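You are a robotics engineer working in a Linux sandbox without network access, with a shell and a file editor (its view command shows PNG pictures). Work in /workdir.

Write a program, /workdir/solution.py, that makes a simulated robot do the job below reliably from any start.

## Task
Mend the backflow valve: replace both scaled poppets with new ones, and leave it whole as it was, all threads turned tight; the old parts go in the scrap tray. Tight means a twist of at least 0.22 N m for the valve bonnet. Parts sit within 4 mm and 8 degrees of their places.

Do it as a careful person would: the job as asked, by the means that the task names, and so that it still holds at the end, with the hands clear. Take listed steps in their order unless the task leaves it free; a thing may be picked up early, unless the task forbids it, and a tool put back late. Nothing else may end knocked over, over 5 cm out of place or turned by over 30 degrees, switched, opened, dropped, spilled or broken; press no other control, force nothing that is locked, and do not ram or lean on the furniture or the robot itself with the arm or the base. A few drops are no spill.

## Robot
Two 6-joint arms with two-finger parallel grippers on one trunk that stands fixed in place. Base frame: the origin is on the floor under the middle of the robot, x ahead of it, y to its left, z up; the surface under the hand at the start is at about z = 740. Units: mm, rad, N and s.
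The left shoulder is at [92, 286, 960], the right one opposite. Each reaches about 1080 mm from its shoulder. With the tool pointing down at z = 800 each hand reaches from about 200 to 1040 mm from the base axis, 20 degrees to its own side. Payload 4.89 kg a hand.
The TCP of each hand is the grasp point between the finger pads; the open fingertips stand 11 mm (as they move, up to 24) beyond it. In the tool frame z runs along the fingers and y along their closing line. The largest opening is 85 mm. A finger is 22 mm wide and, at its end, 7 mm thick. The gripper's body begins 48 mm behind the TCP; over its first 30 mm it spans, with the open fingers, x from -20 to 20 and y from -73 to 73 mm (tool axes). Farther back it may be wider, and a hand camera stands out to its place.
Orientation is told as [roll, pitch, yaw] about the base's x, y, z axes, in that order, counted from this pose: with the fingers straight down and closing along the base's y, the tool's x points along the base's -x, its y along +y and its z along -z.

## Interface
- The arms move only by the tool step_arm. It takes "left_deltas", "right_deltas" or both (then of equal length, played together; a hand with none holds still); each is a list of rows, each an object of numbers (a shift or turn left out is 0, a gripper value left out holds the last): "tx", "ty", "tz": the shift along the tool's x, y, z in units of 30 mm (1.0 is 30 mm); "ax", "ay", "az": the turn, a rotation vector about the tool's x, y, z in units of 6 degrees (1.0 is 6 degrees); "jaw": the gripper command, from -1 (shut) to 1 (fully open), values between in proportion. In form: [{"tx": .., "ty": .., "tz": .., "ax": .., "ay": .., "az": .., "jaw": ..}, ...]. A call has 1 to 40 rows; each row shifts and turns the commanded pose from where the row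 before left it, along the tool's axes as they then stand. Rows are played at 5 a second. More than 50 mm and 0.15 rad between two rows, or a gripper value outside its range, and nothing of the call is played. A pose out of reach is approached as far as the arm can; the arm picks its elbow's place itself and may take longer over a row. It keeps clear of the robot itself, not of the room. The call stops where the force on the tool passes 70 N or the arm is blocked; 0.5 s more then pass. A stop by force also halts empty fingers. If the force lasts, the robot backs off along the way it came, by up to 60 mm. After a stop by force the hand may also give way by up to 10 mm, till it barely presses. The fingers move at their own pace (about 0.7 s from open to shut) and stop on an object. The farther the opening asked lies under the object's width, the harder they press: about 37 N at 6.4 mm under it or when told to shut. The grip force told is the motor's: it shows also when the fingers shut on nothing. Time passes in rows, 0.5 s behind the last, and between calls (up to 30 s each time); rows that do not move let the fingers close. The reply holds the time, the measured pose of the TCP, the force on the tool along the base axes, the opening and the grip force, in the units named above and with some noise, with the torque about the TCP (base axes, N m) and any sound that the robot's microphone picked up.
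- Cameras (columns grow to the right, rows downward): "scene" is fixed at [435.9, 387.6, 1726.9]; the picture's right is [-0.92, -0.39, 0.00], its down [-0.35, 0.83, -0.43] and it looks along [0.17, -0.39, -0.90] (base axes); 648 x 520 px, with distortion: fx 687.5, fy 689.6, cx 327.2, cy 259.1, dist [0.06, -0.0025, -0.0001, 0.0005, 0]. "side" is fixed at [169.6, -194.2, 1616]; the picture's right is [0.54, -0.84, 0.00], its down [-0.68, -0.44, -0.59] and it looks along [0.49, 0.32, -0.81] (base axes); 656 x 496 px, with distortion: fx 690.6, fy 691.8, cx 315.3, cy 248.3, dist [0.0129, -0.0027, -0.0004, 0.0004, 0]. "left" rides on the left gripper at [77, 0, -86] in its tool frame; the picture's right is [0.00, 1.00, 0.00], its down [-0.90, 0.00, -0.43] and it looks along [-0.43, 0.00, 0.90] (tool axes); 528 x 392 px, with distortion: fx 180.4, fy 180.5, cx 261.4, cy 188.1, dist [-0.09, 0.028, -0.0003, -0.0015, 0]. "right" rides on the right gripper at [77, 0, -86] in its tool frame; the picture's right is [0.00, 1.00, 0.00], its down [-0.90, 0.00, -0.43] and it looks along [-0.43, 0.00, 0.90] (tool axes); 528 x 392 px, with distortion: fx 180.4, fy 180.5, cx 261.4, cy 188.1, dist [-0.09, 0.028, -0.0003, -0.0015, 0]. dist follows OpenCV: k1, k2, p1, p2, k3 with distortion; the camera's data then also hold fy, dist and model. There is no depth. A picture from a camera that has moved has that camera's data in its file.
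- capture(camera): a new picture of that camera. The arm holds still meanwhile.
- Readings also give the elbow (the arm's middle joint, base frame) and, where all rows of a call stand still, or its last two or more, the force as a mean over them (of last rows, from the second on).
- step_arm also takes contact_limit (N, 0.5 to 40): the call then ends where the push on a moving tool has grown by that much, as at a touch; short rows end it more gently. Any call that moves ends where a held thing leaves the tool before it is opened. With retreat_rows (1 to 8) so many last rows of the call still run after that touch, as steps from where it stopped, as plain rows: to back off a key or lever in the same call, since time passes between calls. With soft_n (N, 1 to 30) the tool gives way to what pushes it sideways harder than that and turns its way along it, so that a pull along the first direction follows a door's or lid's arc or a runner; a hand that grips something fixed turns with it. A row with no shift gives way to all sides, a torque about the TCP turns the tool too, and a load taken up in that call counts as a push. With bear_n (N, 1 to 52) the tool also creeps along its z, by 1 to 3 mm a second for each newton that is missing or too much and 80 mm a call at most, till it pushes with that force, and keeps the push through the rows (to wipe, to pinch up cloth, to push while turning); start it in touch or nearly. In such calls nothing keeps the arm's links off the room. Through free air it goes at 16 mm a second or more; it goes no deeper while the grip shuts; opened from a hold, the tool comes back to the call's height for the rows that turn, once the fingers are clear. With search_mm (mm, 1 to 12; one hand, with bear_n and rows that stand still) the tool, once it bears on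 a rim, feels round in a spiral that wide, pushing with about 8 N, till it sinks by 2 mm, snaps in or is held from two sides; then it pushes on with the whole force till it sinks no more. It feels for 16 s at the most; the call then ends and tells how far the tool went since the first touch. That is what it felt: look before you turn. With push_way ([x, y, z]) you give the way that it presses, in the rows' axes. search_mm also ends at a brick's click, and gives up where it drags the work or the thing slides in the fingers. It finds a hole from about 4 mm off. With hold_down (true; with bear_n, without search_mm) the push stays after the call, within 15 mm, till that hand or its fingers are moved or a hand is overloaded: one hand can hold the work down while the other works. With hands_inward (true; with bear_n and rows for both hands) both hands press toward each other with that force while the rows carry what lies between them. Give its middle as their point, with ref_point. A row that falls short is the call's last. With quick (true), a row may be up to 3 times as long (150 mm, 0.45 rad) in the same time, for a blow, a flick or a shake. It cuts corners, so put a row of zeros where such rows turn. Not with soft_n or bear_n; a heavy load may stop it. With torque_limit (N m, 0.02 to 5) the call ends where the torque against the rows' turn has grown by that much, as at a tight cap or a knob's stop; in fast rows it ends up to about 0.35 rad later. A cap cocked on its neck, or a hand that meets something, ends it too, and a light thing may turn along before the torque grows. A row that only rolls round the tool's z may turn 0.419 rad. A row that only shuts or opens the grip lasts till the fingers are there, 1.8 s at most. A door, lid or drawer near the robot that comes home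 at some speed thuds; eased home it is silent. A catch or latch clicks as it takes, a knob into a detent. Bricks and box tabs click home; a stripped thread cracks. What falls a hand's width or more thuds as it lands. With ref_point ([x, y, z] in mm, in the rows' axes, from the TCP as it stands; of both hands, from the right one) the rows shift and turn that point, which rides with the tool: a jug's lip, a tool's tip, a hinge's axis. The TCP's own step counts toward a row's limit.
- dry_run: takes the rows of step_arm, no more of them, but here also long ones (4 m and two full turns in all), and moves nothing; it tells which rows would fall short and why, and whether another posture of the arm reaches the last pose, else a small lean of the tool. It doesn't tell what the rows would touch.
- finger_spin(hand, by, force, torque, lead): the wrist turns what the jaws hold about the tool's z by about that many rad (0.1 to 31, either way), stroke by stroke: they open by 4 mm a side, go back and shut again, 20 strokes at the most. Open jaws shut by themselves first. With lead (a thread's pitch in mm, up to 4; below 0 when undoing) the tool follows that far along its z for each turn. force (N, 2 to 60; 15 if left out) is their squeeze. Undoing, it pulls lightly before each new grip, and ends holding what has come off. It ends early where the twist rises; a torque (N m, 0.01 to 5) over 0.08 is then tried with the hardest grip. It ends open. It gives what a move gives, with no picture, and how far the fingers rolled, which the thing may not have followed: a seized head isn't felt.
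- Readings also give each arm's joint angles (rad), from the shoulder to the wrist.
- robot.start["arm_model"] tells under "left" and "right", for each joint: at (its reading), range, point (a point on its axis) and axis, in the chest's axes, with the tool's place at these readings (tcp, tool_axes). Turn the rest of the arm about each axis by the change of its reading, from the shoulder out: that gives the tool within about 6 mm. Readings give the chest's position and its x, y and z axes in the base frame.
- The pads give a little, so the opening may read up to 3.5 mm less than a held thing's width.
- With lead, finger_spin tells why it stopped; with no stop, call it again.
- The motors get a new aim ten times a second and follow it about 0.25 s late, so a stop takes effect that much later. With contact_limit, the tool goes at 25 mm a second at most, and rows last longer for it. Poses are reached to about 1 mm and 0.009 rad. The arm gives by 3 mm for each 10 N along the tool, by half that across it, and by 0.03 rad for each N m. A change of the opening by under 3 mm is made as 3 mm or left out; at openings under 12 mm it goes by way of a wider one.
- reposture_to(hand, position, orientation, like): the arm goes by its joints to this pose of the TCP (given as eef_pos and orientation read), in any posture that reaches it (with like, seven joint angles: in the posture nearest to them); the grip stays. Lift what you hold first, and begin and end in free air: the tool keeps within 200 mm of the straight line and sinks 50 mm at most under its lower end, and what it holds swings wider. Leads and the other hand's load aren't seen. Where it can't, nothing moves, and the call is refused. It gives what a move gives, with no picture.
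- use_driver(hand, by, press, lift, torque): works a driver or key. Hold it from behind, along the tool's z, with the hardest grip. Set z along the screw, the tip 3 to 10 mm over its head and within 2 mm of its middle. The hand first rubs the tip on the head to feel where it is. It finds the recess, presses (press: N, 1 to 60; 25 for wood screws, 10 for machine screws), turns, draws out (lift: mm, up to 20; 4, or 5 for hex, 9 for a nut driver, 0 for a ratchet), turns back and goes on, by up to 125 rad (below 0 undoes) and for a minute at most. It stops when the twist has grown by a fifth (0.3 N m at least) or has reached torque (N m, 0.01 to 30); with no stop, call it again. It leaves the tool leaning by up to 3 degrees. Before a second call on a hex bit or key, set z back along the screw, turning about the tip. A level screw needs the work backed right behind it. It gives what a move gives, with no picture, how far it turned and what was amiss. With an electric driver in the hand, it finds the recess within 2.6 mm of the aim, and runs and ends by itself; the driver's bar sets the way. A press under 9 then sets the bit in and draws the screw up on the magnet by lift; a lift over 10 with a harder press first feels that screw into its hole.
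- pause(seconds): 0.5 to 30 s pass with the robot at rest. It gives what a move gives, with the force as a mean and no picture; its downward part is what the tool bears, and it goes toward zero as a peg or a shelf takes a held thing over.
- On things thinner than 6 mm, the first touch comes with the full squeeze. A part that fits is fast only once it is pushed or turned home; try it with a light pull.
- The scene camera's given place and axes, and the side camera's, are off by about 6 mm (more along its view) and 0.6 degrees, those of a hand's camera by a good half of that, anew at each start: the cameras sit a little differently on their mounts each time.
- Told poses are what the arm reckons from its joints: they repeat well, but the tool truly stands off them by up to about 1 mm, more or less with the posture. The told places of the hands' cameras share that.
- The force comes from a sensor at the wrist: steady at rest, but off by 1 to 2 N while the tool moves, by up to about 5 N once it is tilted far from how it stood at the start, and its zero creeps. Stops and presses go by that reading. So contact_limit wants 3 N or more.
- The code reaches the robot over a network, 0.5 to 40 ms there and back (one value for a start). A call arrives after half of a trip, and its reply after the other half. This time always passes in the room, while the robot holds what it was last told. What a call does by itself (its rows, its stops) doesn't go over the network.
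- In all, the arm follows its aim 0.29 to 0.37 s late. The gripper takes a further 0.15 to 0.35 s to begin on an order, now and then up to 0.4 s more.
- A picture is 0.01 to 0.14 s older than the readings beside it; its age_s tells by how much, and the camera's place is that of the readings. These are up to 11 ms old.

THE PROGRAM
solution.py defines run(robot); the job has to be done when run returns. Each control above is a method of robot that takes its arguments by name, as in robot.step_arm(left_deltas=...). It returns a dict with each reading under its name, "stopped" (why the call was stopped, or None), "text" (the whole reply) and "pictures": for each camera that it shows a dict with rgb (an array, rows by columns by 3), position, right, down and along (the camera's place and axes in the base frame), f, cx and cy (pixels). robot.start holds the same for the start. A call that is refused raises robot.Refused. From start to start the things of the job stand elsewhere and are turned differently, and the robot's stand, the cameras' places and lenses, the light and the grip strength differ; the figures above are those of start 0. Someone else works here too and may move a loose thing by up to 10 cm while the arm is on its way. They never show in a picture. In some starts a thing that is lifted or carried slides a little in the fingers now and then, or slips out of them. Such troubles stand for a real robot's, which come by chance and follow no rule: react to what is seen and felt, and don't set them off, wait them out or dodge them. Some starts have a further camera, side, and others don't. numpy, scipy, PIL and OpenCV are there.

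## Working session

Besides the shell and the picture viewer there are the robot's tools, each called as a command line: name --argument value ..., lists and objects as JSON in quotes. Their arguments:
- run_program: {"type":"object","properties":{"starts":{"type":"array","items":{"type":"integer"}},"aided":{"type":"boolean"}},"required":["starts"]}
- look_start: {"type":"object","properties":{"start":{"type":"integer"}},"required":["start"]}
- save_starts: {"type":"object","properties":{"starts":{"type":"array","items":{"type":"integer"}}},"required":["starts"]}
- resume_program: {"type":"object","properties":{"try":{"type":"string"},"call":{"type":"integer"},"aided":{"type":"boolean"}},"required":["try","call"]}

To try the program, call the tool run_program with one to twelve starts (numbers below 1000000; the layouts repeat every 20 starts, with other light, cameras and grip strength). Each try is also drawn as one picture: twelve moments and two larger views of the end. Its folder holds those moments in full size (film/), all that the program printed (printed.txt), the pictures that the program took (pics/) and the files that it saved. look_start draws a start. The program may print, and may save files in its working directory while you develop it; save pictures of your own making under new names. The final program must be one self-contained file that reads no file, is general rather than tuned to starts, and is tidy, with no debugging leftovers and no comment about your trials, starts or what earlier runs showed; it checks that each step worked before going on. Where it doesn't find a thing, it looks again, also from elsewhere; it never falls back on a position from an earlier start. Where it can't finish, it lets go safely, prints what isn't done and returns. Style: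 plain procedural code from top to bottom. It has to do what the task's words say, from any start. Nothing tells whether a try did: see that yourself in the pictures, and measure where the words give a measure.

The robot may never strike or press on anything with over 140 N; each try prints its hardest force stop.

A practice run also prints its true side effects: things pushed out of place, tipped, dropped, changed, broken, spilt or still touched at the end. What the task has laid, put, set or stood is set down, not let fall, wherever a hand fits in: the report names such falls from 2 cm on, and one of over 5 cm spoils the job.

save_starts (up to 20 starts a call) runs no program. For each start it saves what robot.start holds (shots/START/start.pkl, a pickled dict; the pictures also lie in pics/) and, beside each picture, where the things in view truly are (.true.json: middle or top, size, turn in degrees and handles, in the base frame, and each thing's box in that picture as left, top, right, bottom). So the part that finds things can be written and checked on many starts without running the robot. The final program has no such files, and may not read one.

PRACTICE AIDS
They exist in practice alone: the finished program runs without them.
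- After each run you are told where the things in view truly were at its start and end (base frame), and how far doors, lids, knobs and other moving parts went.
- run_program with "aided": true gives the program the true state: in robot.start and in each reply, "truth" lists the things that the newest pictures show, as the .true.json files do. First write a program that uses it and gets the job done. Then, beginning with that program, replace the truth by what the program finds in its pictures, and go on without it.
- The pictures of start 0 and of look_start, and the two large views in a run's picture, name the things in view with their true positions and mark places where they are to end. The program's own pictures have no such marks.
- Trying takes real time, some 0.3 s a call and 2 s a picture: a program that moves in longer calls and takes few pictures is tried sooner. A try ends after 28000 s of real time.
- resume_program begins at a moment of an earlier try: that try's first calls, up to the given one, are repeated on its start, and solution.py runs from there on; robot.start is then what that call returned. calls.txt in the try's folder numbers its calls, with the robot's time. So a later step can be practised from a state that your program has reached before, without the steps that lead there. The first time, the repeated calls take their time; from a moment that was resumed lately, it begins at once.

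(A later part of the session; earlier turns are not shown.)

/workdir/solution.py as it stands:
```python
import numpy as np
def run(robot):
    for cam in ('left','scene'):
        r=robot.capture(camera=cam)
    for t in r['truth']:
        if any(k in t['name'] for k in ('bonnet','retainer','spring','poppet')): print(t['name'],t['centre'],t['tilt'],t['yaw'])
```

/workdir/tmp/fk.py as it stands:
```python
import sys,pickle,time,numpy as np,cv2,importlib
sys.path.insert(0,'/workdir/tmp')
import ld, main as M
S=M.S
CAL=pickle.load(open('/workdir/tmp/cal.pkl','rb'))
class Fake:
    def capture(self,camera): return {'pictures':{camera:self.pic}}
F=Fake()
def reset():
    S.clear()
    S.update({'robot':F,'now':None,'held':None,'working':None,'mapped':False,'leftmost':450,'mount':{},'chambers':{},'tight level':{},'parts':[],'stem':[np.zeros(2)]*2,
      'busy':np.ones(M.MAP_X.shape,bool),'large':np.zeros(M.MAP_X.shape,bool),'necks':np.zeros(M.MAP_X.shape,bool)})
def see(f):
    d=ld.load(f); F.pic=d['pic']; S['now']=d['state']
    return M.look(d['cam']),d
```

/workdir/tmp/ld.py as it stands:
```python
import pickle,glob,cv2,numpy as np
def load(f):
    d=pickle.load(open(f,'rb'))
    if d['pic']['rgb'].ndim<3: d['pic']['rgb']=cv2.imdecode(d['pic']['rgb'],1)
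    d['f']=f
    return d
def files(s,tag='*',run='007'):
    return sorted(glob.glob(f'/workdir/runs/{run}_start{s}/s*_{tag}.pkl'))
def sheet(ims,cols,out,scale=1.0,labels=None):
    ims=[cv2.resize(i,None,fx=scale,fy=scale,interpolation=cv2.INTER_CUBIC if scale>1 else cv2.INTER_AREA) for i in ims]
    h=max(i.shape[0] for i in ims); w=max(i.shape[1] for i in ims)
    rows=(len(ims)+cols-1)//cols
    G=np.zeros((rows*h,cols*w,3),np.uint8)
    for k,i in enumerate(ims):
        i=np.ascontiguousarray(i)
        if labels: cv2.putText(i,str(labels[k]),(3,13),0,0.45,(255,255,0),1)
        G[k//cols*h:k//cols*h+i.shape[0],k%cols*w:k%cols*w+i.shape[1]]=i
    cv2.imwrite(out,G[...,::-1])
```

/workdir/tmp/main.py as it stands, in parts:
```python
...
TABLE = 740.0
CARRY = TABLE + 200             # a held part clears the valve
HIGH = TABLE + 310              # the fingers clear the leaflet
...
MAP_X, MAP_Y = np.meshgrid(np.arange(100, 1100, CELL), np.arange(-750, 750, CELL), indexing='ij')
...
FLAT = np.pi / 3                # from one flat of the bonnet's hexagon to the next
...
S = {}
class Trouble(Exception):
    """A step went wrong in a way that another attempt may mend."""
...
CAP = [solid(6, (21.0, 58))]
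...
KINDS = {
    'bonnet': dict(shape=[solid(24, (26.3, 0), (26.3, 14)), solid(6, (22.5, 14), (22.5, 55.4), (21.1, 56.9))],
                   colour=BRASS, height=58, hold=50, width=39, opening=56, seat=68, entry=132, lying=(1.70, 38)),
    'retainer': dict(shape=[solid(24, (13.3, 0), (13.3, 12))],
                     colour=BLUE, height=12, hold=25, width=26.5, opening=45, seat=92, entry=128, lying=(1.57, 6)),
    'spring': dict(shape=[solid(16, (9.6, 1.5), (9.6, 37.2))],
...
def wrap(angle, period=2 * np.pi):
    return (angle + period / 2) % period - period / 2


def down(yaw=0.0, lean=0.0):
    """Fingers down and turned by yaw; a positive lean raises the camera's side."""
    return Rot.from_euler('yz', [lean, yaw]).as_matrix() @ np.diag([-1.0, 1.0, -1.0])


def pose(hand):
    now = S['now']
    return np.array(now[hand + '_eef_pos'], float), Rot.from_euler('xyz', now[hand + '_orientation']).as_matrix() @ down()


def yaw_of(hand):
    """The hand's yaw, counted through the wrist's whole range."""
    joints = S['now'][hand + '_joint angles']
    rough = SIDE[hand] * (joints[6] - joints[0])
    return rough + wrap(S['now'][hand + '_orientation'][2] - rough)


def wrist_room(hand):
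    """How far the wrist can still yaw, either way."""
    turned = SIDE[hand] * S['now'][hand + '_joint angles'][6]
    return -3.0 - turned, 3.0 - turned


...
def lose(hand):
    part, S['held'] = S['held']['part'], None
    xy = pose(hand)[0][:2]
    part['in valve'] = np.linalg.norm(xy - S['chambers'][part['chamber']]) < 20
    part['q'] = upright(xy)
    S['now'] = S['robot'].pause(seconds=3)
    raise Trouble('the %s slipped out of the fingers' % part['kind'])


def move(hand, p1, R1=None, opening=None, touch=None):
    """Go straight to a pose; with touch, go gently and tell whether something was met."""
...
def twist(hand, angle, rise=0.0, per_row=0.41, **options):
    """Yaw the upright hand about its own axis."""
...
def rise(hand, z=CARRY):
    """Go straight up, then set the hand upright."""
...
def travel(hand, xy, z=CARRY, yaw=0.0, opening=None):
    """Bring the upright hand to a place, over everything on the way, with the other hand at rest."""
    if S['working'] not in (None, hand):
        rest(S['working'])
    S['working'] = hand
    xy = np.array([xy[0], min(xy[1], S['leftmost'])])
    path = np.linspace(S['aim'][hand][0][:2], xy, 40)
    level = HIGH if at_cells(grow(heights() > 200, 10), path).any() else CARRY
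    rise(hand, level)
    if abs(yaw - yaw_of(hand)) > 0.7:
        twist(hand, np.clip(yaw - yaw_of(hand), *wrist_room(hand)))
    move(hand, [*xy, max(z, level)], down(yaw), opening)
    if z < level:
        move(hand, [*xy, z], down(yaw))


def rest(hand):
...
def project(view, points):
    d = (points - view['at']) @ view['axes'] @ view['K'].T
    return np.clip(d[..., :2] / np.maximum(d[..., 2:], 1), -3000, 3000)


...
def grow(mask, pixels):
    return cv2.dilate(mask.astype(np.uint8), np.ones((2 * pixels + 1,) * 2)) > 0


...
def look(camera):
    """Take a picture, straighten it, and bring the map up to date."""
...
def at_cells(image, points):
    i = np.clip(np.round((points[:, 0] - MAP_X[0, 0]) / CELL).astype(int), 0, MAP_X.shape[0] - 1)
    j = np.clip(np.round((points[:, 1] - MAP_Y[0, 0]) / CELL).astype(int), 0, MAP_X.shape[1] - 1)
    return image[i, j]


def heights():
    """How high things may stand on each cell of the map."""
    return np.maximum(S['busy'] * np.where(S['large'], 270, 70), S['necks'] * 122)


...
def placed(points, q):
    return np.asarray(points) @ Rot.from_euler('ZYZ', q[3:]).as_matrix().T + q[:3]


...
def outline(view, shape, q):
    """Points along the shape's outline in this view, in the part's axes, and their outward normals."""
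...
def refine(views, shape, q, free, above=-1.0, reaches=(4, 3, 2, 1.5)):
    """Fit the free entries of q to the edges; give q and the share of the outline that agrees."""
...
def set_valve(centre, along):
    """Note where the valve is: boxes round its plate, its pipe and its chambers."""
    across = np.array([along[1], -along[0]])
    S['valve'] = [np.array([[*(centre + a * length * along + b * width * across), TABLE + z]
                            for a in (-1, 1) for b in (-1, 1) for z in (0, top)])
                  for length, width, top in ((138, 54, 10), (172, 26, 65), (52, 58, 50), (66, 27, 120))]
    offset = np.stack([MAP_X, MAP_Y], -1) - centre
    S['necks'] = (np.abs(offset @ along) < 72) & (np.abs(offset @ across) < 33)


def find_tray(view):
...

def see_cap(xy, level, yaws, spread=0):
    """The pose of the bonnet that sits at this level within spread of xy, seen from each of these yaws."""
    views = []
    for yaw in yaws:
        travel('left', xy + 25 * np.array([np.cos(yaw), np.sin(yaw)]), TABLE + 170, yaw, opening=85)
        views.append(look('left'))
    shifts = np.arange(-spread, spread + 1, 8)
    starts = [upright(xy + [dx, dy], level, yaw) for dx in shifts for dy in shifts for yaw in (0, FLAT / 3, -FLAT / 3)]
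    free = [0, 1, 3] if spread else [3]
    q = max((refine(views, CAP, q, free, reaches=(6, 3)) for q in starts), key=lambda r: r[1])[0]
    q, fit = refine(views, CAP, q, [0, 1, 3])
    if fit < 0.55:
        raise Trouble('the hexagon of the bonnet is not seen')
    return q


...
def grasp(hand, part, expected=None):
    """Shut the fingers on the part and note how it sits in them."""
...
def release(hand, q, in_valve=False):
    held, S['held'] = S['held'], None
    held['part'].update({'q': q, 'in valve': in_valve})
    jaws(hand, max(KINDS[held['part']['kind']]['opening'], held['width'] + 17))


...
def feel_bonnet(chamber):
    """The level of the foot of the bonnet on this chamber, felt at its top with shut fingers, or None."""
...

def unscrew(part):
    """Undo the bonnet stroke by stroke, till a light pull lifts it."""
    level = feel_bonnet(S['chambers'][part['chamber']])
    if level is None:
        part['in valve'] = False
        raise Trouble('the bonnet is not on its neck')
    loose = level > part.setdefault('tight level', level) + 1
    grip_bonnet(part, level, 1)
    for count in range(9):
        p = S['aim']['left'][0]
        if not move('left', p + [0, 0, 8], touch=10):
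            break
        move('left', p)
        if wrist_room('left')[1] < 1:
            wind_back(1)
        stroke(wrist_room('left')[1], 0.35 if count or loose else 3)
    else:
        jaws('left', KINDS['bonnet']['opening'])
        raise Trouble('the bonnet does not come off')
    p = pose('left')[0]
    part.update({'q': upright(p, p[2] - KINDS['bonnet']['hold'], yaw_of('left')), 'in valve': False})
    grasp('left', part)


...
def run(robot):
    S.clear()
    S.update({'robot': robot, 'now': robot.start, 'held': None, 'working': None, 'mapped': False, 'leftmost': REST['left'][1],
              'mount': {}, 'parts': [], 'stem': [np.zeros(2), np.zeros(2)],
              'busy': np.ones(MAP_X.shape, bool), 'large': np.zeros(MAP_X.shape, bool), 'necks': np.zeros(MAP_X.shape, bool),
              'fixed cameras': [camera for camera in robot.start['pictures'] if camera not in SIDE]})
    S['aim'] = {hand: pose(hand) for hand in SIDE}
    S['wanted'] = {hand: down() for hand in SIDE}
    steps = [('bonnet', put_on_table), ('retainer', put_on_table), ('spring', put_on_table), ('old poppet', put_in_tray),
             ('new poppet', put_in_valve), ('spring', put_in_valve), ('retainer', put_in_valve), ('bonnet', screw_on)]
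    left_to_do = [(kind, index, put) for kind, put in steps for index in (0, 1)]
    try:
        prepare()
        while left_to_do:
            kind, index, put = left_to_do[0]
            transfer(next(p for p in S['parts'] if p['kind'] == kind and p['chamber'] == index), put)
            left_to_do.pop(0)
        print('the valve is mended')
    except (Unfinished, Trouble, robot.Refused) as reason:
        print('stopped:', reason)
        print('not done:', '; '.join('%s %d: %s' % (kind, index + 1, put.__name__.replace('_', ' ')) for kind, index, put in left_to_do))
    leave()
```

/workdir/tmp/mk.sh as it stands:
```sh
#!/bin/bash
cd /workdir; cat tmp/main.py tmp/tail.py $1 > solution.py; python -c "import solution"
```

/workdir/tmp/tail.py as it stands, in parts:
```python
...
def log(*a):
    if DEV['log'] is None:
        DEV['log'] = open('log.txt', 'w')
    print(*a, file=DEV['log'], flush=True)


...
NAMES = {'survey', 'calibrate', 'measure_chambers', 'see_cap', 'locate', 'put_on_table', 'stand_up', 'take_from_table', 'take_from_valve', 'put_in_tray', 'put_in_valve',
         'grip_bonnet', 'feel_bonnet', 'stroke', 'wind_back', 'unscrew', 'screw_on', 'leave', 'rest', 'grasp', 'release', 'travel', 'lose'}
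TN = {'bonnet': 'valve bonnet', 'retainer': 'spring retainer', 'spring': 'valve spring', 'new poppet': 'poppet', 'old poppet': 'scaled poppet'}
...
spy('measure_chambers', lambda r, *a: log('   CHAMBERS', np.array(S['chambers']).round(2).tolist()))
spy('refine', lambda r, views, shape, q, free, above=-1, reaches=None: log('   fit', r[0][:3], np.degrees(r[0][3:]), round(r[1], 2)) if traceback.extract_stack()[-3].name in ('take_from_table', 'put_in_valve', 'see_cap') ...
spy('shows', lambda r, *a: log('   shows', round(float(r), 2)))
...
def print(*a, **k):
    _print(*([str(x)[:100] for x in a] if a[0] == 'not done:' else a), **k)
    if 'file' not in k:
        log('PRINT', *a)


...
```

View /workdir/tmp/c.png

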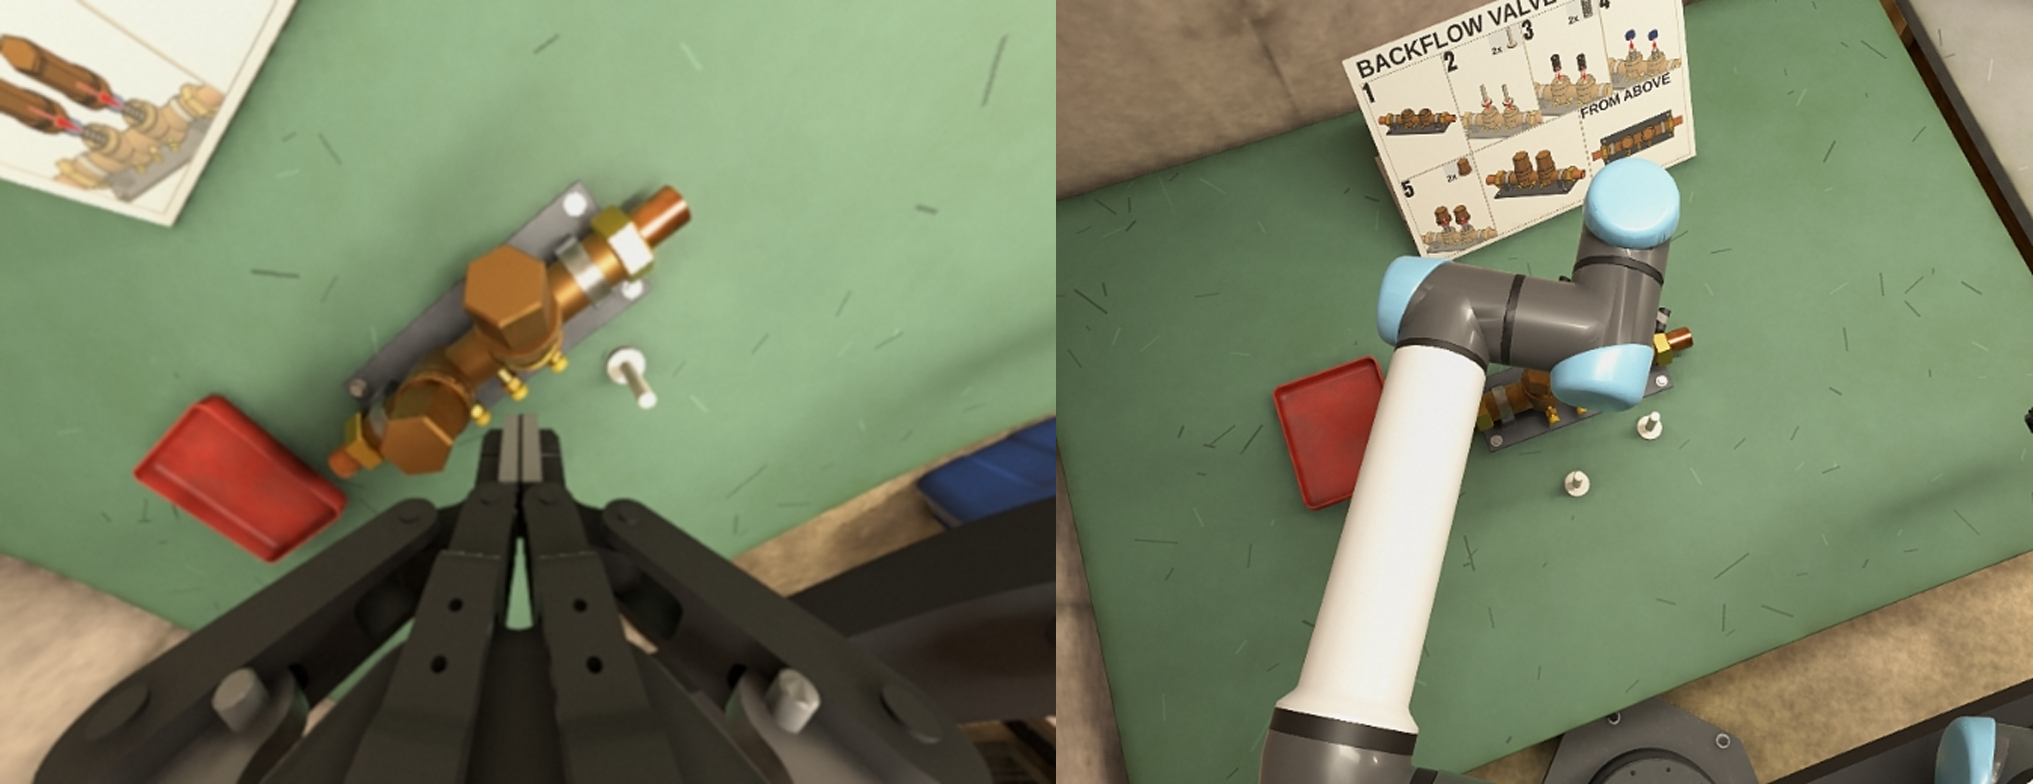

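```bash
cd /workdir; cat > tmp/v5.py <<'EOF'
import re,glob,sys
for d in sorted(glob.glob('/workdir/runs/'+sys.argv[1])):
    kind=None; out=[]
    for l in open(d+'/log.txt'):
        m=re.match(r'   GRASP (.*?) (\d) ',l)
        if m: kind=m.group(1); continue
        m=re.match(r'#(\d+) (put_on_table|put_in_valve|put_in_tray|screw_on) [lr] \S+ p \[\S+ \S+ (\S+)\].*touch',l)
        if m and kind:
            nom={'bonnet':50,'retainer':25,'spring':48,'old poppet':66,'new poppet':66}[kind]+740
            if m.group(2)=='put_in_tray': nom+=4
            if m.group(2) in('put_in_valve','screw_on'): nom+={'bonnet':68,'retainer':92,'spring':52,'new poppet':44}[kind]
            dz=float(m.group(3))-nom
            out.append((kind[:5],m.group(1),round(dz,1))); kind=None
    print(d[14:],len(out),[o for o in out if not -3.5<o[2]<1])
EOF
python tmp/v5.py '01[34]_*'; sed -n 250,300p runs/013_start143/log.txt | cut -c1-220
```

```text
013_start127 16 []
013_start13 16 [('bonne', '150', 1.2), ('old p', '221', 1.4)]
013_start14 17 [('bonne', '377', 3.9)]
013_start143 22 [('bonne', '114', 2.0), ('new p', '268', 25.9), ('bonne', '484', 7.7), ('bonne', '525', 4.5), ('bonne', '601', 7.0)]
013_start148 0 []
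013_start15 16 []
013_start16 16 [('sprin', '192', 1.0)]
013_start17 20 [('bonne', '124', 1.2), ('bonne', '402', 4.6), ('bonne', '443', 6.5), ('bonne', '491', 1.1), ('bonne', '520', 2.0)]
013_start18 21 [('new p', '276', 35.0), ('bonne', '548', 3.4), ('bonne', '571', 22.7), ('bonne', '620', 4.1)]
013_start19 0 []
014_start100 18 [('bonne', '275', 1.2), ('new p', '375', 1.1), ('bonne', '577', 2.0)]
014_start101 18 [('bonne', '121', 2.0), ('bonne', '185', 1.3), ('new p', '288', 1.0), ('bonne', '448', 1.9)]
014_start102 16 [('bonne', '135', 1.3)]
014_start103 18 [('bonne', '112', 1.4), ('bonne', '178', 8.5)]
014_start104 18 [('bonne', '223', 1.5)]
014_start105 17 [('bonne', '130', 1.3), ('new p', '297', 1.0), ('bonne', '475', 1.7)]
014_start106 17 [('bonne', '112', 1.5), ('bonne', '167', 2.0)]
014_start143 13 [('bonne', '145', 1.1), ('bonne', '191', 1.4)]
014_start148 17 [('bonne', '182', 1.2), ('new p', '303', 1.3), ('retai', '383', 18.0)]
014_start17 17 [('bonne', '112', 1.5), ('bonne', '158', 1.4), ('sprin', '200', 1.0)]
014_start18 18 [('bonne', '95', 1.9), ('bonne', '141', 2.2), ('new p', '259', 29.7), ('bonne', '379', 1.9), ('bonne', '475', 2.7)]
014_start19 0 []
#205 put_on_table>travel l 292.8 p [694.9, 14.5, 927.6] o [-0.002, 0.0, -0.002] j 0.387 F [0.1, -0.4, -0.3] T -0.01 w 20.4 | 
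#206 put_on_table>travel l 295.0 p [525.8, 202.0, 928.4] o [-0.002, 0.0, -0.002] j 0.173 F [0.7, -0.4, 0.3] T 0.01 w 20.4 | 
#207 PIC 43 left put_on_table
   shows 1.0
#208 put_on_table l 296.3 p [495.4, 202.0, 928.0] o [-0.002, 0.0, -0.002] j 0.183 F [0.8, -0.4, 0.3] T 0.0 w 0.0 | heard: thud / stopped in row 3 (left hand): the held thing left the tool; the commanded pose is now the m
#209 put_on_table>lose l 299.8 p [495.5, 201.8, 927.7] o [-0.002, 0.0, -0.002] j 0.183 F [0.5, -0.4, 0.4] T 0.01 w 0.0 | 
PRINT the spring slipped out of the fingers
#210 take_from_table>locate>travel l 300.6 p [495.5, 201.8, 927.7] o [-0.002, 0.0, -0.002] j 0.183 F [0.6, -0.2, 0.5] T 0.0 w 0.0 | 
#211 PIC 44 left take_from_table>locate
   SIGHT spring 1 (array([491.7, 201.9, 740. ]), array([0., 0., 0.]), 'truth-d [2.3 0.1] z 760.0 tilt 0 yaw -33.0')
#212 take_from_table l 302.5 p [491.2, 201.7, 824.8] o [-0.002, 0.0, -0.002] j 0.185 F [0.4, -0.8, 0.8] T 0.02 w 40.0 | 
#213 PIC 45 left take_from_table
   fit [495.2 202.5 740. ] [0. 0. 0.] 0.77
#214 take_from_table l 305.2 p [495.2, 203.2, 788.1] o [-0.002, 0.0, -0.002] j 0.182 F [0.4, -0.6, 0.2] T 0.01 w 40.0 | 
#215 PIC 46 left take_from_table
   fit [494.3 201.8 740. ] [0. 0. 0.] 0.68
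#216 take_from_table>grasp l 306.6 p [495.1, 203.2, 788.1] o [-0.002, 0.0, -0.002] j 0.182 F [0.2, -0.4, 0.3] T 0.01 w 19.6 | 
   GRASP spring 1 19.6 [ 0.   0.  29.3]
#217 put_on_table>travel l 308.4 p [495.4, 203.3, 927.9] o [-0.002, 0.0, -0.002] j 0.182 F [0.6, -0.4, -0.4] T 0.0 w 19.6 | 
#218 put_on_table>travel l 309.7 p [454.0, 190.0, 928.0] o [-0.002, 0.0, -0.002] j 0.229 F [1.0, -0.3, 0.0] T 0.0 w 19.6 | 
#219 PIC 47 left put_on_table
   shows 1.0
#220 put_on_table l 311.0 p [424.6, 190.5, 928.0] o [-0.002, 0.0, -0.002] j 0.243 F [0.4, -0.6, -0.2] T 0.0 w 19.6 | 
#221 put_on_table l 312.6 p [424.1, 190.0, 809.7] o [-0.002, 0.0, -0.002] j 0.244 F [0.2, -0.2, 0.2] T 0.02 w 19.6 | 
#222 put_on_table l 314.8 p [423.8, 190.2, 788.2] o [-0.002, 0.0, -0.002] j 0.244 F [0.3, -0.7, 0.1] T 0.02 w 19.6 | stopped in row 8 (left hand): touch; .. the row's line, as far along as the tool got
#223 put_on_table>release l 316.0 p [423.8, 190.2, 788.2] o [-0.002, 0.0, -0.002] j 0.244 F [0.1, -0.7, 0.5] T 0.03 w 39.6 | 
#224 put_on_table l 317.3 p [424.5, 190.3, 833.2] o [-0.002, 0.0, -0.002] j 0.244 F [0.1, -0.4, -0.6] T -0.01 w 39.6 | 
#225 put_on_table l 318.9 p [424.0, 190.4, 927.9] o [-0.002, 0.0, -0.002] j 0.244 F [0.6, -0.6, -0.6] T 0.0 w 39.6 | 
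#226 PIC 48 left put_on_table
   SIGHT spring 1 (array([421.3, 190.5, 740. ]), array([0., 0., 0.]), 'truth-d [ 1.7 -0.5] z 760.0 tilt 0 yaw -34.0')
#227 take_from_valve>travel l 321.9 p [695.6, -63.1, 926.9] o [0.0, 0.002, -0.002] j 0.48 F [0.2, 0.0, 0.2] T 0.01 w 34.9 | 
#228 take_from_valve>travel l 323.2 p [695.7, -63.3, 890.1] o [-0.002, 0.0, -0.002] j 0.48 F [0.0, -0.9, 0.9] T 0.0 w 34.9 | 
#229 take_from_valve l 326.0 p [695.5, -63.2, 850.1] o [-0.002, 0.0, -0.002] j 0.48 F [0.1, -0.4, 0.4] T 0.02 w 34.9 | 
#230 take_from_valve>grasp l 327.5 p [695.5, -63.2, 850.0] o [-0.002, 0.0, -0.002] j 0.48 F [0.0, -0.3, 0.5] T 0.02 w 12.1 | 
   GRASP old poppet 0 12.1 [ 0.4 -0.  47.2]
#231 put_in_tray>travel l 328.9 p [695.5, -63.4, 928.2] o [0.0, 0.002, -0.002] j 0.48 F [0.5, -0.3, -0.4] T 0.01 w 12.1 | 
#232 put_in_tray>travel l 331.6 p [790.3, 271.0, 928.6] o [-0.002, 0.0, -0.002] j 0.019 F [0.1, -0.6, -0.1] T 0.01 w 12.1 | 
#233 PIC 49 left put_in_tray
#234 put_in_tray>travel l 333.3 p [695.9, 254.3, 928.9] o [-0.002, 0.0, -0.002] j 0.047 F [0.6, -0.2, -0.1] T 0.01 w 12.1 | 
#235 put_in_tray>travel l 334.7 p [696.5, 254.2, 842.5] o [-0.002, 0.0, -0.002] j 0.047 F [0.1, -0.4, 0.7] T 0.02 w 12.1 | 
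#236 PIC 50 left put_in_tray
   shows 1.0
#237 put_in_tray l 337.6 p [696.6, 254.1, 809.7] o [-0.002, 0.0, -0.002] j 0.049 F [0.0, -0.5, 0.5] T 0.02 w 12.1 | stopped in row 11 (left hand): touch; .. the row's line, as far along as the tool got
#238 put_in_tray>release l 339.2 p [696.6, 254.1, 809.8] o [-0.002, 0.0, -0.002] j 0.047 F [-0.1, -0.3, 0.6] T 0.02 w 35.5 | 
#239 put_in_tray l 340.9 p [696.2, 254.0, 928.0] o [-0.002, 0.0, -0.002] j 0.049 F [0.4, -0.2, -0.3] T 0.0 w 35.5 | 
#240 PIC 51 left put_in_tray
   shows 0.68
#241 take_from_valve>travel l 343.2 p [695.8, 13.7, 927.7] o [0.0, 0.0, -0.002] j 0.389 F [0.4, 0.3, 0.1] T 0.01 w 35.5 | 
#242 take_from_valve>travel l 344.5 p [696.0, 13.6, 889.2] o [-0.002, 0.0, -0.002] j 0.387 F [0.2, -0.4, 0.6] T 0.02 w 35.5 | 
#243 take_from_valve l 347.1 p [695.8, 14.3, 849.6] o [-0.002, 0.002, -0.002] j 0.387 F [-0.2, -0.5, 0.6] T 0.01 w 35.5 | 
#244 take_from_valve>grasp l 348.6 p [695.8, 14.2, 849.6] o [-0.002, -0.001, 0.007] j 0.396 F [0.0, -0.1, 1.0] T 0.02 w 12.1 | 
```

```bash
cd /workdir; sed -n 598,625p runs/014_start148/log.txt | cut -c1-230; cd tmp; python - <<'EOF'
import ld,glob
for f in sorted(glob.glob('/workdir/runs/014_start148/s08[2-5]_*')):
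    d=ld.load(f)
    print(f[-25:],[(t['name'],t['centre'],t['tilt'],t['yaw']) for t in d['truth'] if 'bonnet' in t['name'] or 'spring' in t['name']])
print(d['truth'][0])
EOF
```

```text
#478 screw_on>travel l 730.1 p [594.3, -35.9, 939.7] o [-0.004, 0.003, 2.487] j 3.002 F [0.1, 0.2, -0.3] T 0.01 w 27.5 | stopped in row 4 (left hand): the held thing left the tool; the commanded pose is now the measured one
#479 screw_on>travel>lose l 733.6 p [594.3, -35.9, 939.8] o [-0.004, 0.002, 2.487] j 3.002 F [0.2, 0.3, -0.6] T 0.0 w 0.0 | 
PRINT the bonnet slipped out of the fingers
#480 unscrew>feel_bonnet>travel l 735.6 p [594.2, -35.8, 939.7] o [0.0, -0.005, -0.003] j 0.513 F [0.3, 0.4, 0.0] T 0.0 w 0.0 | 
#481 unscrew>feel_bonnet>travel l 736.5 p [594.6, -37.0, 939.8] o [0.0, -0.005, 0.0] j 0.517 F [0.4, 0.2, -0.3] T 0.02 w 0.0 | 
#482 unscrew>feel_bonnet>travel l 737.7 p [595.4, -35.9, 905.4] o [0.0, -0.005, 0.0] j 0.515 F [0.6, -0.1, 0.1] T 0.03 w 0.0 | 
#483 unscrew>feel_bonnet l 739.7 p [595.5, -36.0, 879.4] o [0.0, -0.005, 0.0] j 0.515 F [0.5, 0.4, 0.3] T 0.03 w 0.0 | 
#484 unscrew>feel_bonnet l 740.9 p [594.9, -35.9, 905.1] o [0.0, -0.005, 0.0] j 0.515 F [0.2, 0.4, -0.1] T 0.02 w 0.0 | 
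   FEEL None
PRINT the bonnet is not on its neck
#485 take_from_table>locate>travel l 742.1 p [594.6, -35.9, 939.9] o [0.0, -0.005, 0.0] j 0.515 F [0.2, -0.2, -0.2] T 0.01 w 0.0 | 
#486 take_from_table>locate>travel l 743.0 p [594.7, -35.8, 939.9] o [0.0, -0.005, 0.0] j 0.515 F [0.5, 0.0, -0.8] T 0.02 w 0.0 | 
#487 PIC 82 left take_from_table>locate
   SIGHT bonnet 1 None
#488 take_from_table>locate>travel l 744.7 p [593.5, -36.5, 1050.6] o [0.0, -0.005, 0.0] j 0.517 F [0.1, 0.0, -0.7] T -0.01 w 0.0 | 
#489 PIC 83 left take_from_table>locate
   SIGHT bonnet 1 None
#490 take_from_table>locate>rest l 745.9 p [573.7, -36.5, 1050.3] o [0.0, -0.005, 0.0] j 0.531 F [0.1, 0.0, -0.1] T 0.01 w 0.0 | 
#491 take_from_table>locate>rest l 749.0 p [430.0, 389.1, 1051.6] o [0.005, -0.004, 0.0] j -0.283 F [0.4, 0.0, -0.3] T 0.01 w 0.0 | 
#492 PIC 84 scene take_from_table>locate
   SIGHT bonnet 1 None
#493 PIC 85 side take_from_table>locate
   SIGHT bonnet 1 None
#494 take_from_table>locate>travel l 752.1 p [579.6, -0.2, 999.9] o [0.005, -0.004, 0.0] j 0.48 F [0.2, 0.7, 0.4] T 0.01 w 0.0 | 
#495 PIC 86 left take_from_table>locate
   SIGHT bonnet 1 None
#496 take_from_table>locate>travel l 754.2 p [760.1, -0.4, 1001.0] o [0.005, -0.002, 0.0] j 0.377 F [-0.5, 0.1, -0.6] T 0.01 w 0.0 | 
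#497 PIC 87 left take_from_table>locate
_start148/s082_locate.pkl [('valve spring', [587.0, -29.0, 817.0], 38, -89.0), ('spring retainer', [573.0, -18.0, 836.0], 38, -97.0), ('valve spring', [597.0, -116.0, 812.0], 0, -91.0), ('spring retainer', [596.0, -115.0, 838.0], 0, -90.0), ('valve bonnet', [575.0, -19.0, 829.0], 38, -134.0), ('valve bonnet', [595.0, -114.0, 831.0], 0, -91.0)]
_start148/s083_locate.pkl [('valve spring', [587.0, -29.0, 817.0], 38, -89.0), ('spring retainer', [573.0, -18.0, 836.0], 38, -97.0), ('valve spring', [597.0, -116.0, 812.0], 0, -91.0), ('spring retainer', [596.0, -115.0, 838.0], 0, -90.0), ('valve bonnet', [575.0, -19.0, 829.0], 38, -134.0), ('valve bonnet', [595.0, -114.0, 831.0], 0, -91.0)]
_start148/s084_locate.pkl [('valve spring', [587.0, -29.0, 817.0], 38, -89.0), ('spring retainer', [573.0, -18.0, 836.0], 38, -97.0), ('valve spring', [597.0, -116.0, 812.0], 0, -91.0), ('spring retainer', [596.0, -115.0, 838.0], 0, -90.0), ('valve bonnet', [575.0, -19.0, 829.0], 38, -134.0), ('valve bonnet', [595.0, -114.0, 831.0], 0, -91.0)]
_start148/s085_locate.pkl [('valve spring', [587.0, -29.0, 817.0], 38, -89.0), ('spring retainer', [573.0, -18.0, 836.0], 38, -97.0), ('valve spring', [597.0, -116.0, 812.0], 0, -91.0), ('spring retainer', [596.0, -115.0, 838.0], 0, -90.0), ('valve bonnet', [575.0, -19.0, 829.0], 38, -134.0), ('valve bonnet', [595.0, -114.0, 831.0], 0, -91.0)]
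{'name': 'poppet', 'centre': [596.0, -115.0, 818.0], 'size': [32.0, 32.0, 68.0], 'yaw': -167.0, 'tilt': 0, 'foot_top_z': [784.0, 852.0]}
```

```bash
cd /workdir; cp tmp/main.py tmp/main_014.py; python - <<'EOF'
p='/workdir/tmp/main.py'; s=open(p).read()
def rep(a,b,n=1):
    global s
    assert s.count(a)==n,(a,s.count(a))
    s=s.replace(a,b)

rep("""    part['in valve'] = np.linalg.norm(xy - S['chambers'][part['chamber']]) < 20
""","""    part['in valve'] = np.linalg.norm(xy - S['chambers'][part['chamber']]) < 70
""")

rep("""    path = np.linspace(S['aim'][hand][0][:2], xy, 40)
    level = HIGH if at_cells(grow(heights() > 200, 10), path).any() else CARRY
    rise(hand, level)
    if abs(yaw - yaw_of(hand)) > 0.7:
        twist(hand, np.clip(yaw - yaw_of(hand), *wrist_room(hand)))
    move(hand, [*xy, max(z, level)], down(yaw), opening)
    if z < level:
""","""    start = S['aim'][hand][0][:2]
    path = np.linspace(start, xy, 40)
    level = HIGH if at_cells(grow(heights() > 200, 10), path).any() else CARRY
    rise(hand, level)
    if S['held'] and at_cells(S['plate'], path).any() and np.linalg.norm(xy - start) > 30:
        front = MAP_X[S['plate']].min() - 30
        for x, y in (start, xy):
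            if x > front:
                move(hand, [front, y, level])
    if abs(yaw - yaw_of(hand)) > 0.7:
        twist(hand, np.clip(yaw - yaw_of(hand), *wrist_room(hand)))
    move(hand, [*xy, max(z, level)], down(yaw), opening)
    if z < level:
""")
rep('''    """Bring the upright hand to a place, over everything on the way, with the other hand at rest."""''',
'''    """Bring the upright hand to a place, over everything on the way, with the other hand at rest.

    Parts are carried along the valve's front, not along its open chambers.
    """''')
rep("""    S['necks'] = (np.abs(offset @ along) < 72) & (np.abs(offset @ across) < 33)
""","""    S['necks'] = (np.abs(offset @ along) < 72) & (np.abs(offset @ across) < 33)
    S['plate'] = (np.abs(offset @ along) < 180) & (np.abs(offset @ across) < 62)
""")
rep('''def see_cap(xy, level, yaws, spread=0):
    """The pose of the bonnet that sits at this level within spread of xy, seen from each of these yaws."""
    views = []
    for yaw in yaws:
        travel('left', xy + 25 * np.array([np.cos(yaw), np.sin(yaw)]), TABLE + 170, yaw, opening=85)
        views.append(look('left'))
''','''def close_views(xy, yaws):
    """Views of a chamber with the left hand at each of these yaws."""
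    views = []
    for yaw in yaws:
        travel('left', xy + 25 * np.array([np.cos(yaw), np.sin(yaw)]), TABLE + 170, yaw, opening=85)
        views.append(look('left'))
    return views


def see_cap(xy, level, yaws, spread=0):
    """The pose of the upright bonnet that sits at this level within spread of xy."""
    views = close_views(xy, yaws)
''')
rep('''def unscrew(part):
    """Undo the bonnet stroke by stroke, till a light pull lifts it."""
    level = feel_bonnet(S['chambers'][part['chamber']])
    if level is None:
        part['in valve'] = False
        raise Trouble('the bonnet is not on its neck')
''','''def take_askew(part):
    """Take a bonnet that hangs askew on its neck, and swing it upright with the parts that are caught in it."""
    spec, chamber = KINDS['bonnet'], S['chambers'][part['chamber']]
    views = close_views(chamber, (np.pi / 2, -np.pi / 2))
    cap = [CAP[0] + [0, 0, 12]]
    starts = [np.r_[chamber, TABLE + spec['seat'] - 12, azimuth, tilt, spin] for tilt in (0.1, 0.38, 0.66)
              for azimuth in np.arange(-np.pi, np.pi, 0.25 / tilt) for spin in (0, FLAT / 3, -FLAT / 3)]
    rough = sorted((refine(views, cap, q, [3, 4, 5], reaches=(8, 4)) for q in starts), key=lambda r: -r[1])
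    q, fit = max((refine(views, cap, q, list(range(6)), reaches=(6, 4, 3, 2, 1.5)) for q, _ in rough[:8]), key=lambda r: r[1])
    if fit < 0.55:
        part['in valve'] = False
        raise Trouble('the bonnet is not on its neck')
    q[:3] = placed([0, 0, 12], q)
    axis = placed([0, 0, 1], q) - q[:3]
    lean = Rot.from_rotvec(q[4] * np.array([-np.sin(q[3]), np.cos(q[3]), 0]))
    low, high = yaw_of('left') + np.array(wrist_room('left'))
    yaws = [yaw for yaw in wrap(q[3] + q[5], FLAT) + FLAT * np.arange(-3, 4) if low + 0.4 < yaw < high - 0.4]
    yaw = max(yaws, key=lambda a: axis[:2] @ [np.cos(a), np.sin(a)] - 0.02 * abs(a))     # keeps the camera high
    travel('left', (q[:3] + 110 * axis)[:2], yaw=yaw, opening=spec['opening'] + 4)
    move('left', q[:3] + 110 * axis, lean.as_matrix() @ down(yaw))
    if move('left', q[:3] + spec['hold'] * axis, touch=6):
        move('left', q[:3] + 110 * axis)
        raise Trouble('the fingers met something beside the bonnet')
    part['q'] = q
    grasp('left', part, spec['width'])
    home = np.r_[chamber, max(TABLE + spec['seat'] + 8, q[2])]
    for share in (0.25, 0.5, 0.75, 1):
        R = Rot.from_rotvec((1 - share) * lean.as_rotvec()).as_matrix()
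        if move('left', q[:3] + share * (home - q[:3]) + spec['hold'] * R[:, 2], R @ down(yaw), touch=20):
            release('left', q, in_valve=True)
            move('left', pose('left')[0] + 55 * R[:, 2])
            raise Trouble('the bonnet does not swing upright')


def unscrew(part):
    """Undo the bonnet stroke by stroke, till a light pull lifts it."""
    level = feel_bonnet(S['chambers'][part['chamber']])
    if level is None or level > TABLE + KINDS['bonnet']['seat'] + 3:
        return take_askew(part)
''')
rep("""'necks': np.zeros(MAP_X.shape, bool),""","""'necks': np.zeros(MAP_X.shape, bool),""")
open(p,'w').write(s)

p='/workdir/tmp/tail.py'; s=open(p).read()
rep("'leave', 'rest',","'take_askew', 'take_off_valve', 'valve_views', 'leave', 'rest',")
rep("in ('take_from_table', 'put_in_valve', 'see_cap') else None)","in ('take_from_table', 'put_in_valve', 'see_cap') or free == list(range(6)) else None)")
s+='''

def truth(tag, names=('bonnet', 'retainer', 'spring', 'poppet'), radius=130):
    r = S['robot'].r.capture(camera='left'); S['robot'].calls += 1
    c = np.mean(S['chambers'], 0)
    out = ['%s %s t%d' % (t['name'].split()[-1][:4], np.round(np.array(t['centre']) - [*c, 740]).astype(int).tolist(), t['tilt']) for t in r.get('truth', [])
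           if any(k in t['name'] for k in names) and np.linalg.norm(np.array(t['centre'][:2]) - c) < radius]
    log('   TRUTH', tag, '; '.join(out))
'''
open(p,'w').write(s)
EOF
cat > tmp/r1.py <<'EOF'


def measure_chambers(centre, along):
    S['chambers'] = [np.array(c) for c in CH]
    set_valve(np.mean(S['chambers'], 0), np.array([0.0, 1.0]))


def calibrate(hand):
    S['mount'][hand] = np.array(MOUNT)

_unscrew = unscrew
def unscrew(part):
    part.setdefault('tight level', 802.1)
    _unscrew(part)
    truth('after unscrew')
EOF
python - <<'EOF'
import sys; sys.path.insert(0,'/workdir/tmp')
import ld,re
L=open('/workdir/runs/014_start19/log.txt').read()
d=ld.load(ld.files(19,'see_cap','014')[-1])
open('/workdir/tmp/r1.py','a').write('CH = %s\nMOUNT = %s\n'%(re.search('CHAMBERS (.*)',L).group(1),d['mount']['left'].tolist()))
EOF
tmp/mk.sh tmp/r1.py
```

```text
(no output)
```

resume_program --try "014_start19" --call 93 --aided true

```text
start 19: the program ran to its end; ended at 459 s after 243 calls; force stops 0; side effects: none; picture: runs/016_start19/film.png
truly, at the start (base frame, mm): poppet middle [567.0, -37.0, 774.0], turned -105.0 degrees; poppet middle [604.0, -153.0, 774.0], turned 155.0 degrees; valve bonnet middle [695.0, -36.0, 831.0], turned -90.0 degrees; valve bonnet middle [695.0, -114.0, 831.0], turned -90.0 degrees; scrap top [735.0, 225.0, 744.0], turned -90.0 degrees; scrap tray middle [735.0, 225.0, 752.0], turned -90.0 degrees
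truly, at the end (base frame, mm): poppet middle [567.0, -37.0, 774.0], turned -105.0 degrees; poppet middle [604.0, -153.0, 774.0], turned 155.0 degrees; valve bonnet middle [695.0, -36.0, 831.0], turned -90.0 degrees; valve bonnet middle [718.0, -126.0, 829.0], turned 53.0 degrees; scaled poppet middle [709.0, -121.0, 821.0], turned -89.0 degrees; scrap top [735.0, 225.0, 744.0], turned -90.0 degrees
the fingers did not close on the bonnet
the fingers did not close on the bonnet
the fingers did not close on the bonnet
the fingers did not close on the bonnet
the fingers did not close on the bonnet
the fingers did not close on the bonnet
the fingers did not close on the bonnet
the fingers did not close on the bonnet
the fingers did not close on the bonnet
the fingers did not close on the bonnet
stopped: the bonnet of chamber 1 could not be handled
not done: bonnet 1: put on table; bonnet 2: put on table; retainer 1: put on table; retainer 2: put on table; 
clock 458.8 cpu 16 pics 24
```

```bash
cd /workdir; sed -n 1,75p runs/016_start19/log.txt | cut -c1-200 | grep -v "travel l"
```

```text
#1 survey>rest l 135.4 p [693.9, -114.7, 940.0] o [0.0, 0.0, -0.003] j 0.536 F [0.2, -0.8, 0.0] T -0.02 w 0.0 | 
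#2 survey>rest l 136.8 p [674.0, -114.6, 1000.1] o [0.0, 0.0, 0.0] j 0.552 F [0.4, -0.2, -0.5] T -0.03 w 0.0 | 
#3 survey>rest l 140.5 p [429.2, 389.7, 1051.2] o [0.0, 0.0, 0.0] j -0.288 F [0.8, -0.5, -0.2] T 0.0 w 0.0 | 
#4 survey>rest r 141.7 p [409.9, -479.6, 1050.6] o [0.0, 0.0, 0.0] j -0.555 F [1.0, 0.3, 0.0] T 0.02 w 85.3 | 
#5 survey>rest r 143.0 p [430.4, -480.6, 1049.9] o [0.0, 0.0, 0.0] j -0.525 F [-0.1, 0.4, 0.4] T 0.04 w 85.3 | 
#6 PIC 1 scene survey
#7 PIC 2 left survey
   SURVEY [710.  -68.1] [744.2 232.7] 422.0
#9 PIC 3 left locate
   SIGHT new poppet 0 (array([ 602.9, -153.9,  740. ]), array([0., 0., 0.]), 'truth-d [1.1 0.9] z 774.0 tilt 0 yaw 155.0')
#11 PIC 4 left locate
   SIGHT new poppet 1 (array([566.3, -37.4, 740. ]), array([0., 0., 0.]), 'truth-d [0.7 0.4] z 774.0 tilt 0 yaw -105.0')
#14 unscrew>unscrew>feel_bonnet l 154.2 p [694.3, -114.7, 879.4] o [0.001, 0.0, 0.0] j 0.538 F [0.3, -0.5, 0.0] T 0.01 w 0.0 | 
#15 unscrew>unscrew>feel_bonnet l 155.5 p [694.1, -114.9, 904.8] o [0.001, 0.0, 0.0] j 0.538 F [0.5, -0.3, -0.1] T -0.02 w 0.0 | 
   FEEL None
#20 PIC 5 left unscrew>unscrew>take_askew
#25 PIC 6 left unscrew>unscrew>take_askew
   fit [ 697.3 -116.1  792.5] [-27.8  33.8  48.5] 0.75
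   fit [ 697.4 -115.9  792.4] [-28.2  33.8 -10.9] 0.77
   fit [ 697.7 -115.5  792.1] [-29.3  33.9 -10. ] 0.78
   fit [ 697.4 -115.9  792.6] [-28.   33.9  48.8] 0.75
   fit [ 697.3 -116.   792.6] [-27.9  33.9  48.5] 0.75
   fit [ 696.7 -116.2  793. ] [-26.1  34.6   8. ] 0.44
   fit [ 685.1 -124.4  793.2] [-58.7  36.9 -29.2] 0.43
   fit [ 682.  -117.3  798.8] [-39.9  19.5 -27.9] 0.41
#29 unscrew>unscrew>take_askew l 173.4 p [755.7, -147.3, 939.4] o [0.002, -0.005, -0.686] j -0.15 F [-0.3, -0.5, -0.1] T 0.0 w 59.9 | left hand out of reach, approached as far as the arm can: row 1 (r
#30 unscrew>unscrew>take_askew l 174.4 p [753.0, -145.3, 935.0] o [-0.004, 0.012, -0.686] j -0.152 F [0.7, -0.4, -0.3] T -0.02 w 59.9 | left hand out of reach, approached as far as the arm can: row 2 
#31 unscrew>unscrew>take_askew>grasp l 176.2 p [753.0, -145.3, 935.1] o [-0.004, 0.012, -0.686] j -0.152 F [0.6, -0.5, -0.3] T -0.01 w 0.0 | 
#32 unscrew>unscrew>take_askew>grasp l 177.7 p [753.0, -145.3, 935.1] o [-0.004, 0.012, -0.686] j -0.152 F [0.4, -0.6, -0.2] T 0.0 w 55.9 | 
PRINT the fingers did not close on the bonnet
#37 unscrew>unscrew>feel_bonnet l 184.8 p [693.9, -114.9, 879.6] o [0.0, 0.0, -0.002] j 0.538 F [0.6, 0.0, 0.4] T 0.01 w 0.0 | 
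#38 unscrew>unscrew>feel_bonnet l 186.0 p [693.6, -114.7, 904.7] o [0.0, 0.0, -0.002] j 0.538 F [0.4, -0.5, 0.3] T -0.01 w 0.0 | 
   FEEL None
#43 PIC 7 left unscrew>unscrew>take_askew
#48 PIC 8 left unscrew>unscrew>take_askew
   fit [ 696.9 -116.   793. ] [-27.4  34.   48.4] 0.77
   fit [ 696.8 -116.   793.2] [-27.2  34.  -11.8] 0.8
   fit [ 696.9 -115.9  793.1] [-27.4  34.  -11.5] 0.78
   fit [ 696.8 -116.   793.2] [-27.2  34.  -11.8] 0.8
   fit [ 696.9 -115.8  793.1] [-27.6  34.   48.5] 0.77
   fit [ 696.8 -116.   793.2] [-27.2  34.   48.3] 0.79
   fit [ 693.4 -125.5  801.4] [95.  47.  -6.4] 0.45
   fit [ 695.3 -116.9  794.4] [-23.7  34.9  16.7] 0.4
#52 unscrew>unscrew>take_askew l 203.8 p [756.6, -145.5, 939.5] o [-0.002, -0.002, -0.677] j -0.147 F [0.1, -0.3, -0.2] T -0.02 w 59.9 | left hand out of reach, approached as far as the arm can: row 1
#53 unscrew>unscrew>take_askew l 204.9 p [753.3, -144.1, 935.1] o [-0.005, 0.009, -0.677] j -0.147 F [0.5, -0.6, 0.2] T 0.0 w 59.9 | left hand out of reach, approached as far as the arm can: row 2 (ro
```

```bash
cd /workdir/tmp; cat > v6.py <<'EOF'
from fk import *
import glob
views=[]
for n in (5,6):
    f=glob.glob(f'/workdir/runs/016_start19/s{n:03d}_*')[0]
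    d=ld.load(f); reset(); S['mapped']=True; S['mount']=d['mount']; v,d=see(f); views.append(v)
print([t for t in d['truth'] if 'bonnet' in t['name']])
cap=[M.CAP[0]+[0,0,12]]
body=[p+[0,0,12] for p in M.KINDS['bonnet']['shape']]
q0=np.r_[694.1,-114.8,796,np.radians([-27,36,-11])]
ims=[]
for name,shape,free in (('cap',cap,[0,1,2,3,4,5]),('cap',cap,[2,3,4,5]),('body',body,[0,1,2,3,4,5]),('body',body,[2,3,4,5])):
    q,fit=M.refine(views,shape,q0,free,reaches=(6,4,3,2,1.5))
    print(name,free,q[:3].round(1),np.degrees(q[3:]).round(1),round(fit,2),'centre',M.placed([0,0,41],q).round(1))
    for v in views:
        u=M.project(v,M.placed([0,0,45],q)).astype(int); k=4
        im=cv2.resize(v['rgb'].astype(np.uint8)[u[1]-48:u[1]+48,u[0]-48:u[0]+48],None,fx=k,fy=k,interpolation=cv2.INTER_CUBIC)
        pts,nor=M.outline(v,shape,q)
        for x in M.project(v,M.placed(pts,q)): cv2.circle(im,tuple(((x-u+48.5)*k).astype(int)),1,(0,0,255),-1)
        ims.append(im)
ld.sheet(ims,4,'c.png',1)
EOF
python v6.py
```

```text
[{'name': 'valve bonnet', 'centre': [695.0, -36.0, 831.0], 'size': [53.0, 53.0, 58.0], 'yaw': -90.0, 'tilt': 0, 'foot_top_z': [802.0, 860.0]}, {'name': 'valve bonnet', 'centre': [718.0, -126.0, 829.0], 'size': [53.0, 53.0, 58.0], 'yaw': 53.0, 'tilt': 39, 'foot_top_z': [786.0, 871.0]}]
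cap [0, 1, 2, 3, 4, 5] [ 697.3 -116.   792.6] [-28.   33.9 -11.3] 0.75 centre [ 717.5 -126.7  826.6]
cap [2, 3, 4, 5] [ 694.1 -114.8  796.8] [-27.7  36.5 -11.4] 0.56 centre [ 715.7 -126.2  829.7]
body [0, 1, 2, 3, 4, 5] [ 694.3 -115.3  796.6] [-25.9  38.8 -14.1] 0.83 centre [ 717.4 -126.5  828.6]
body [2, 3, 4, 5] [ 694.1 -114.8  796.9] [-26.6  39.4 -13.4] 0.83 centre [ 717.4 -126.4  828.6]
```

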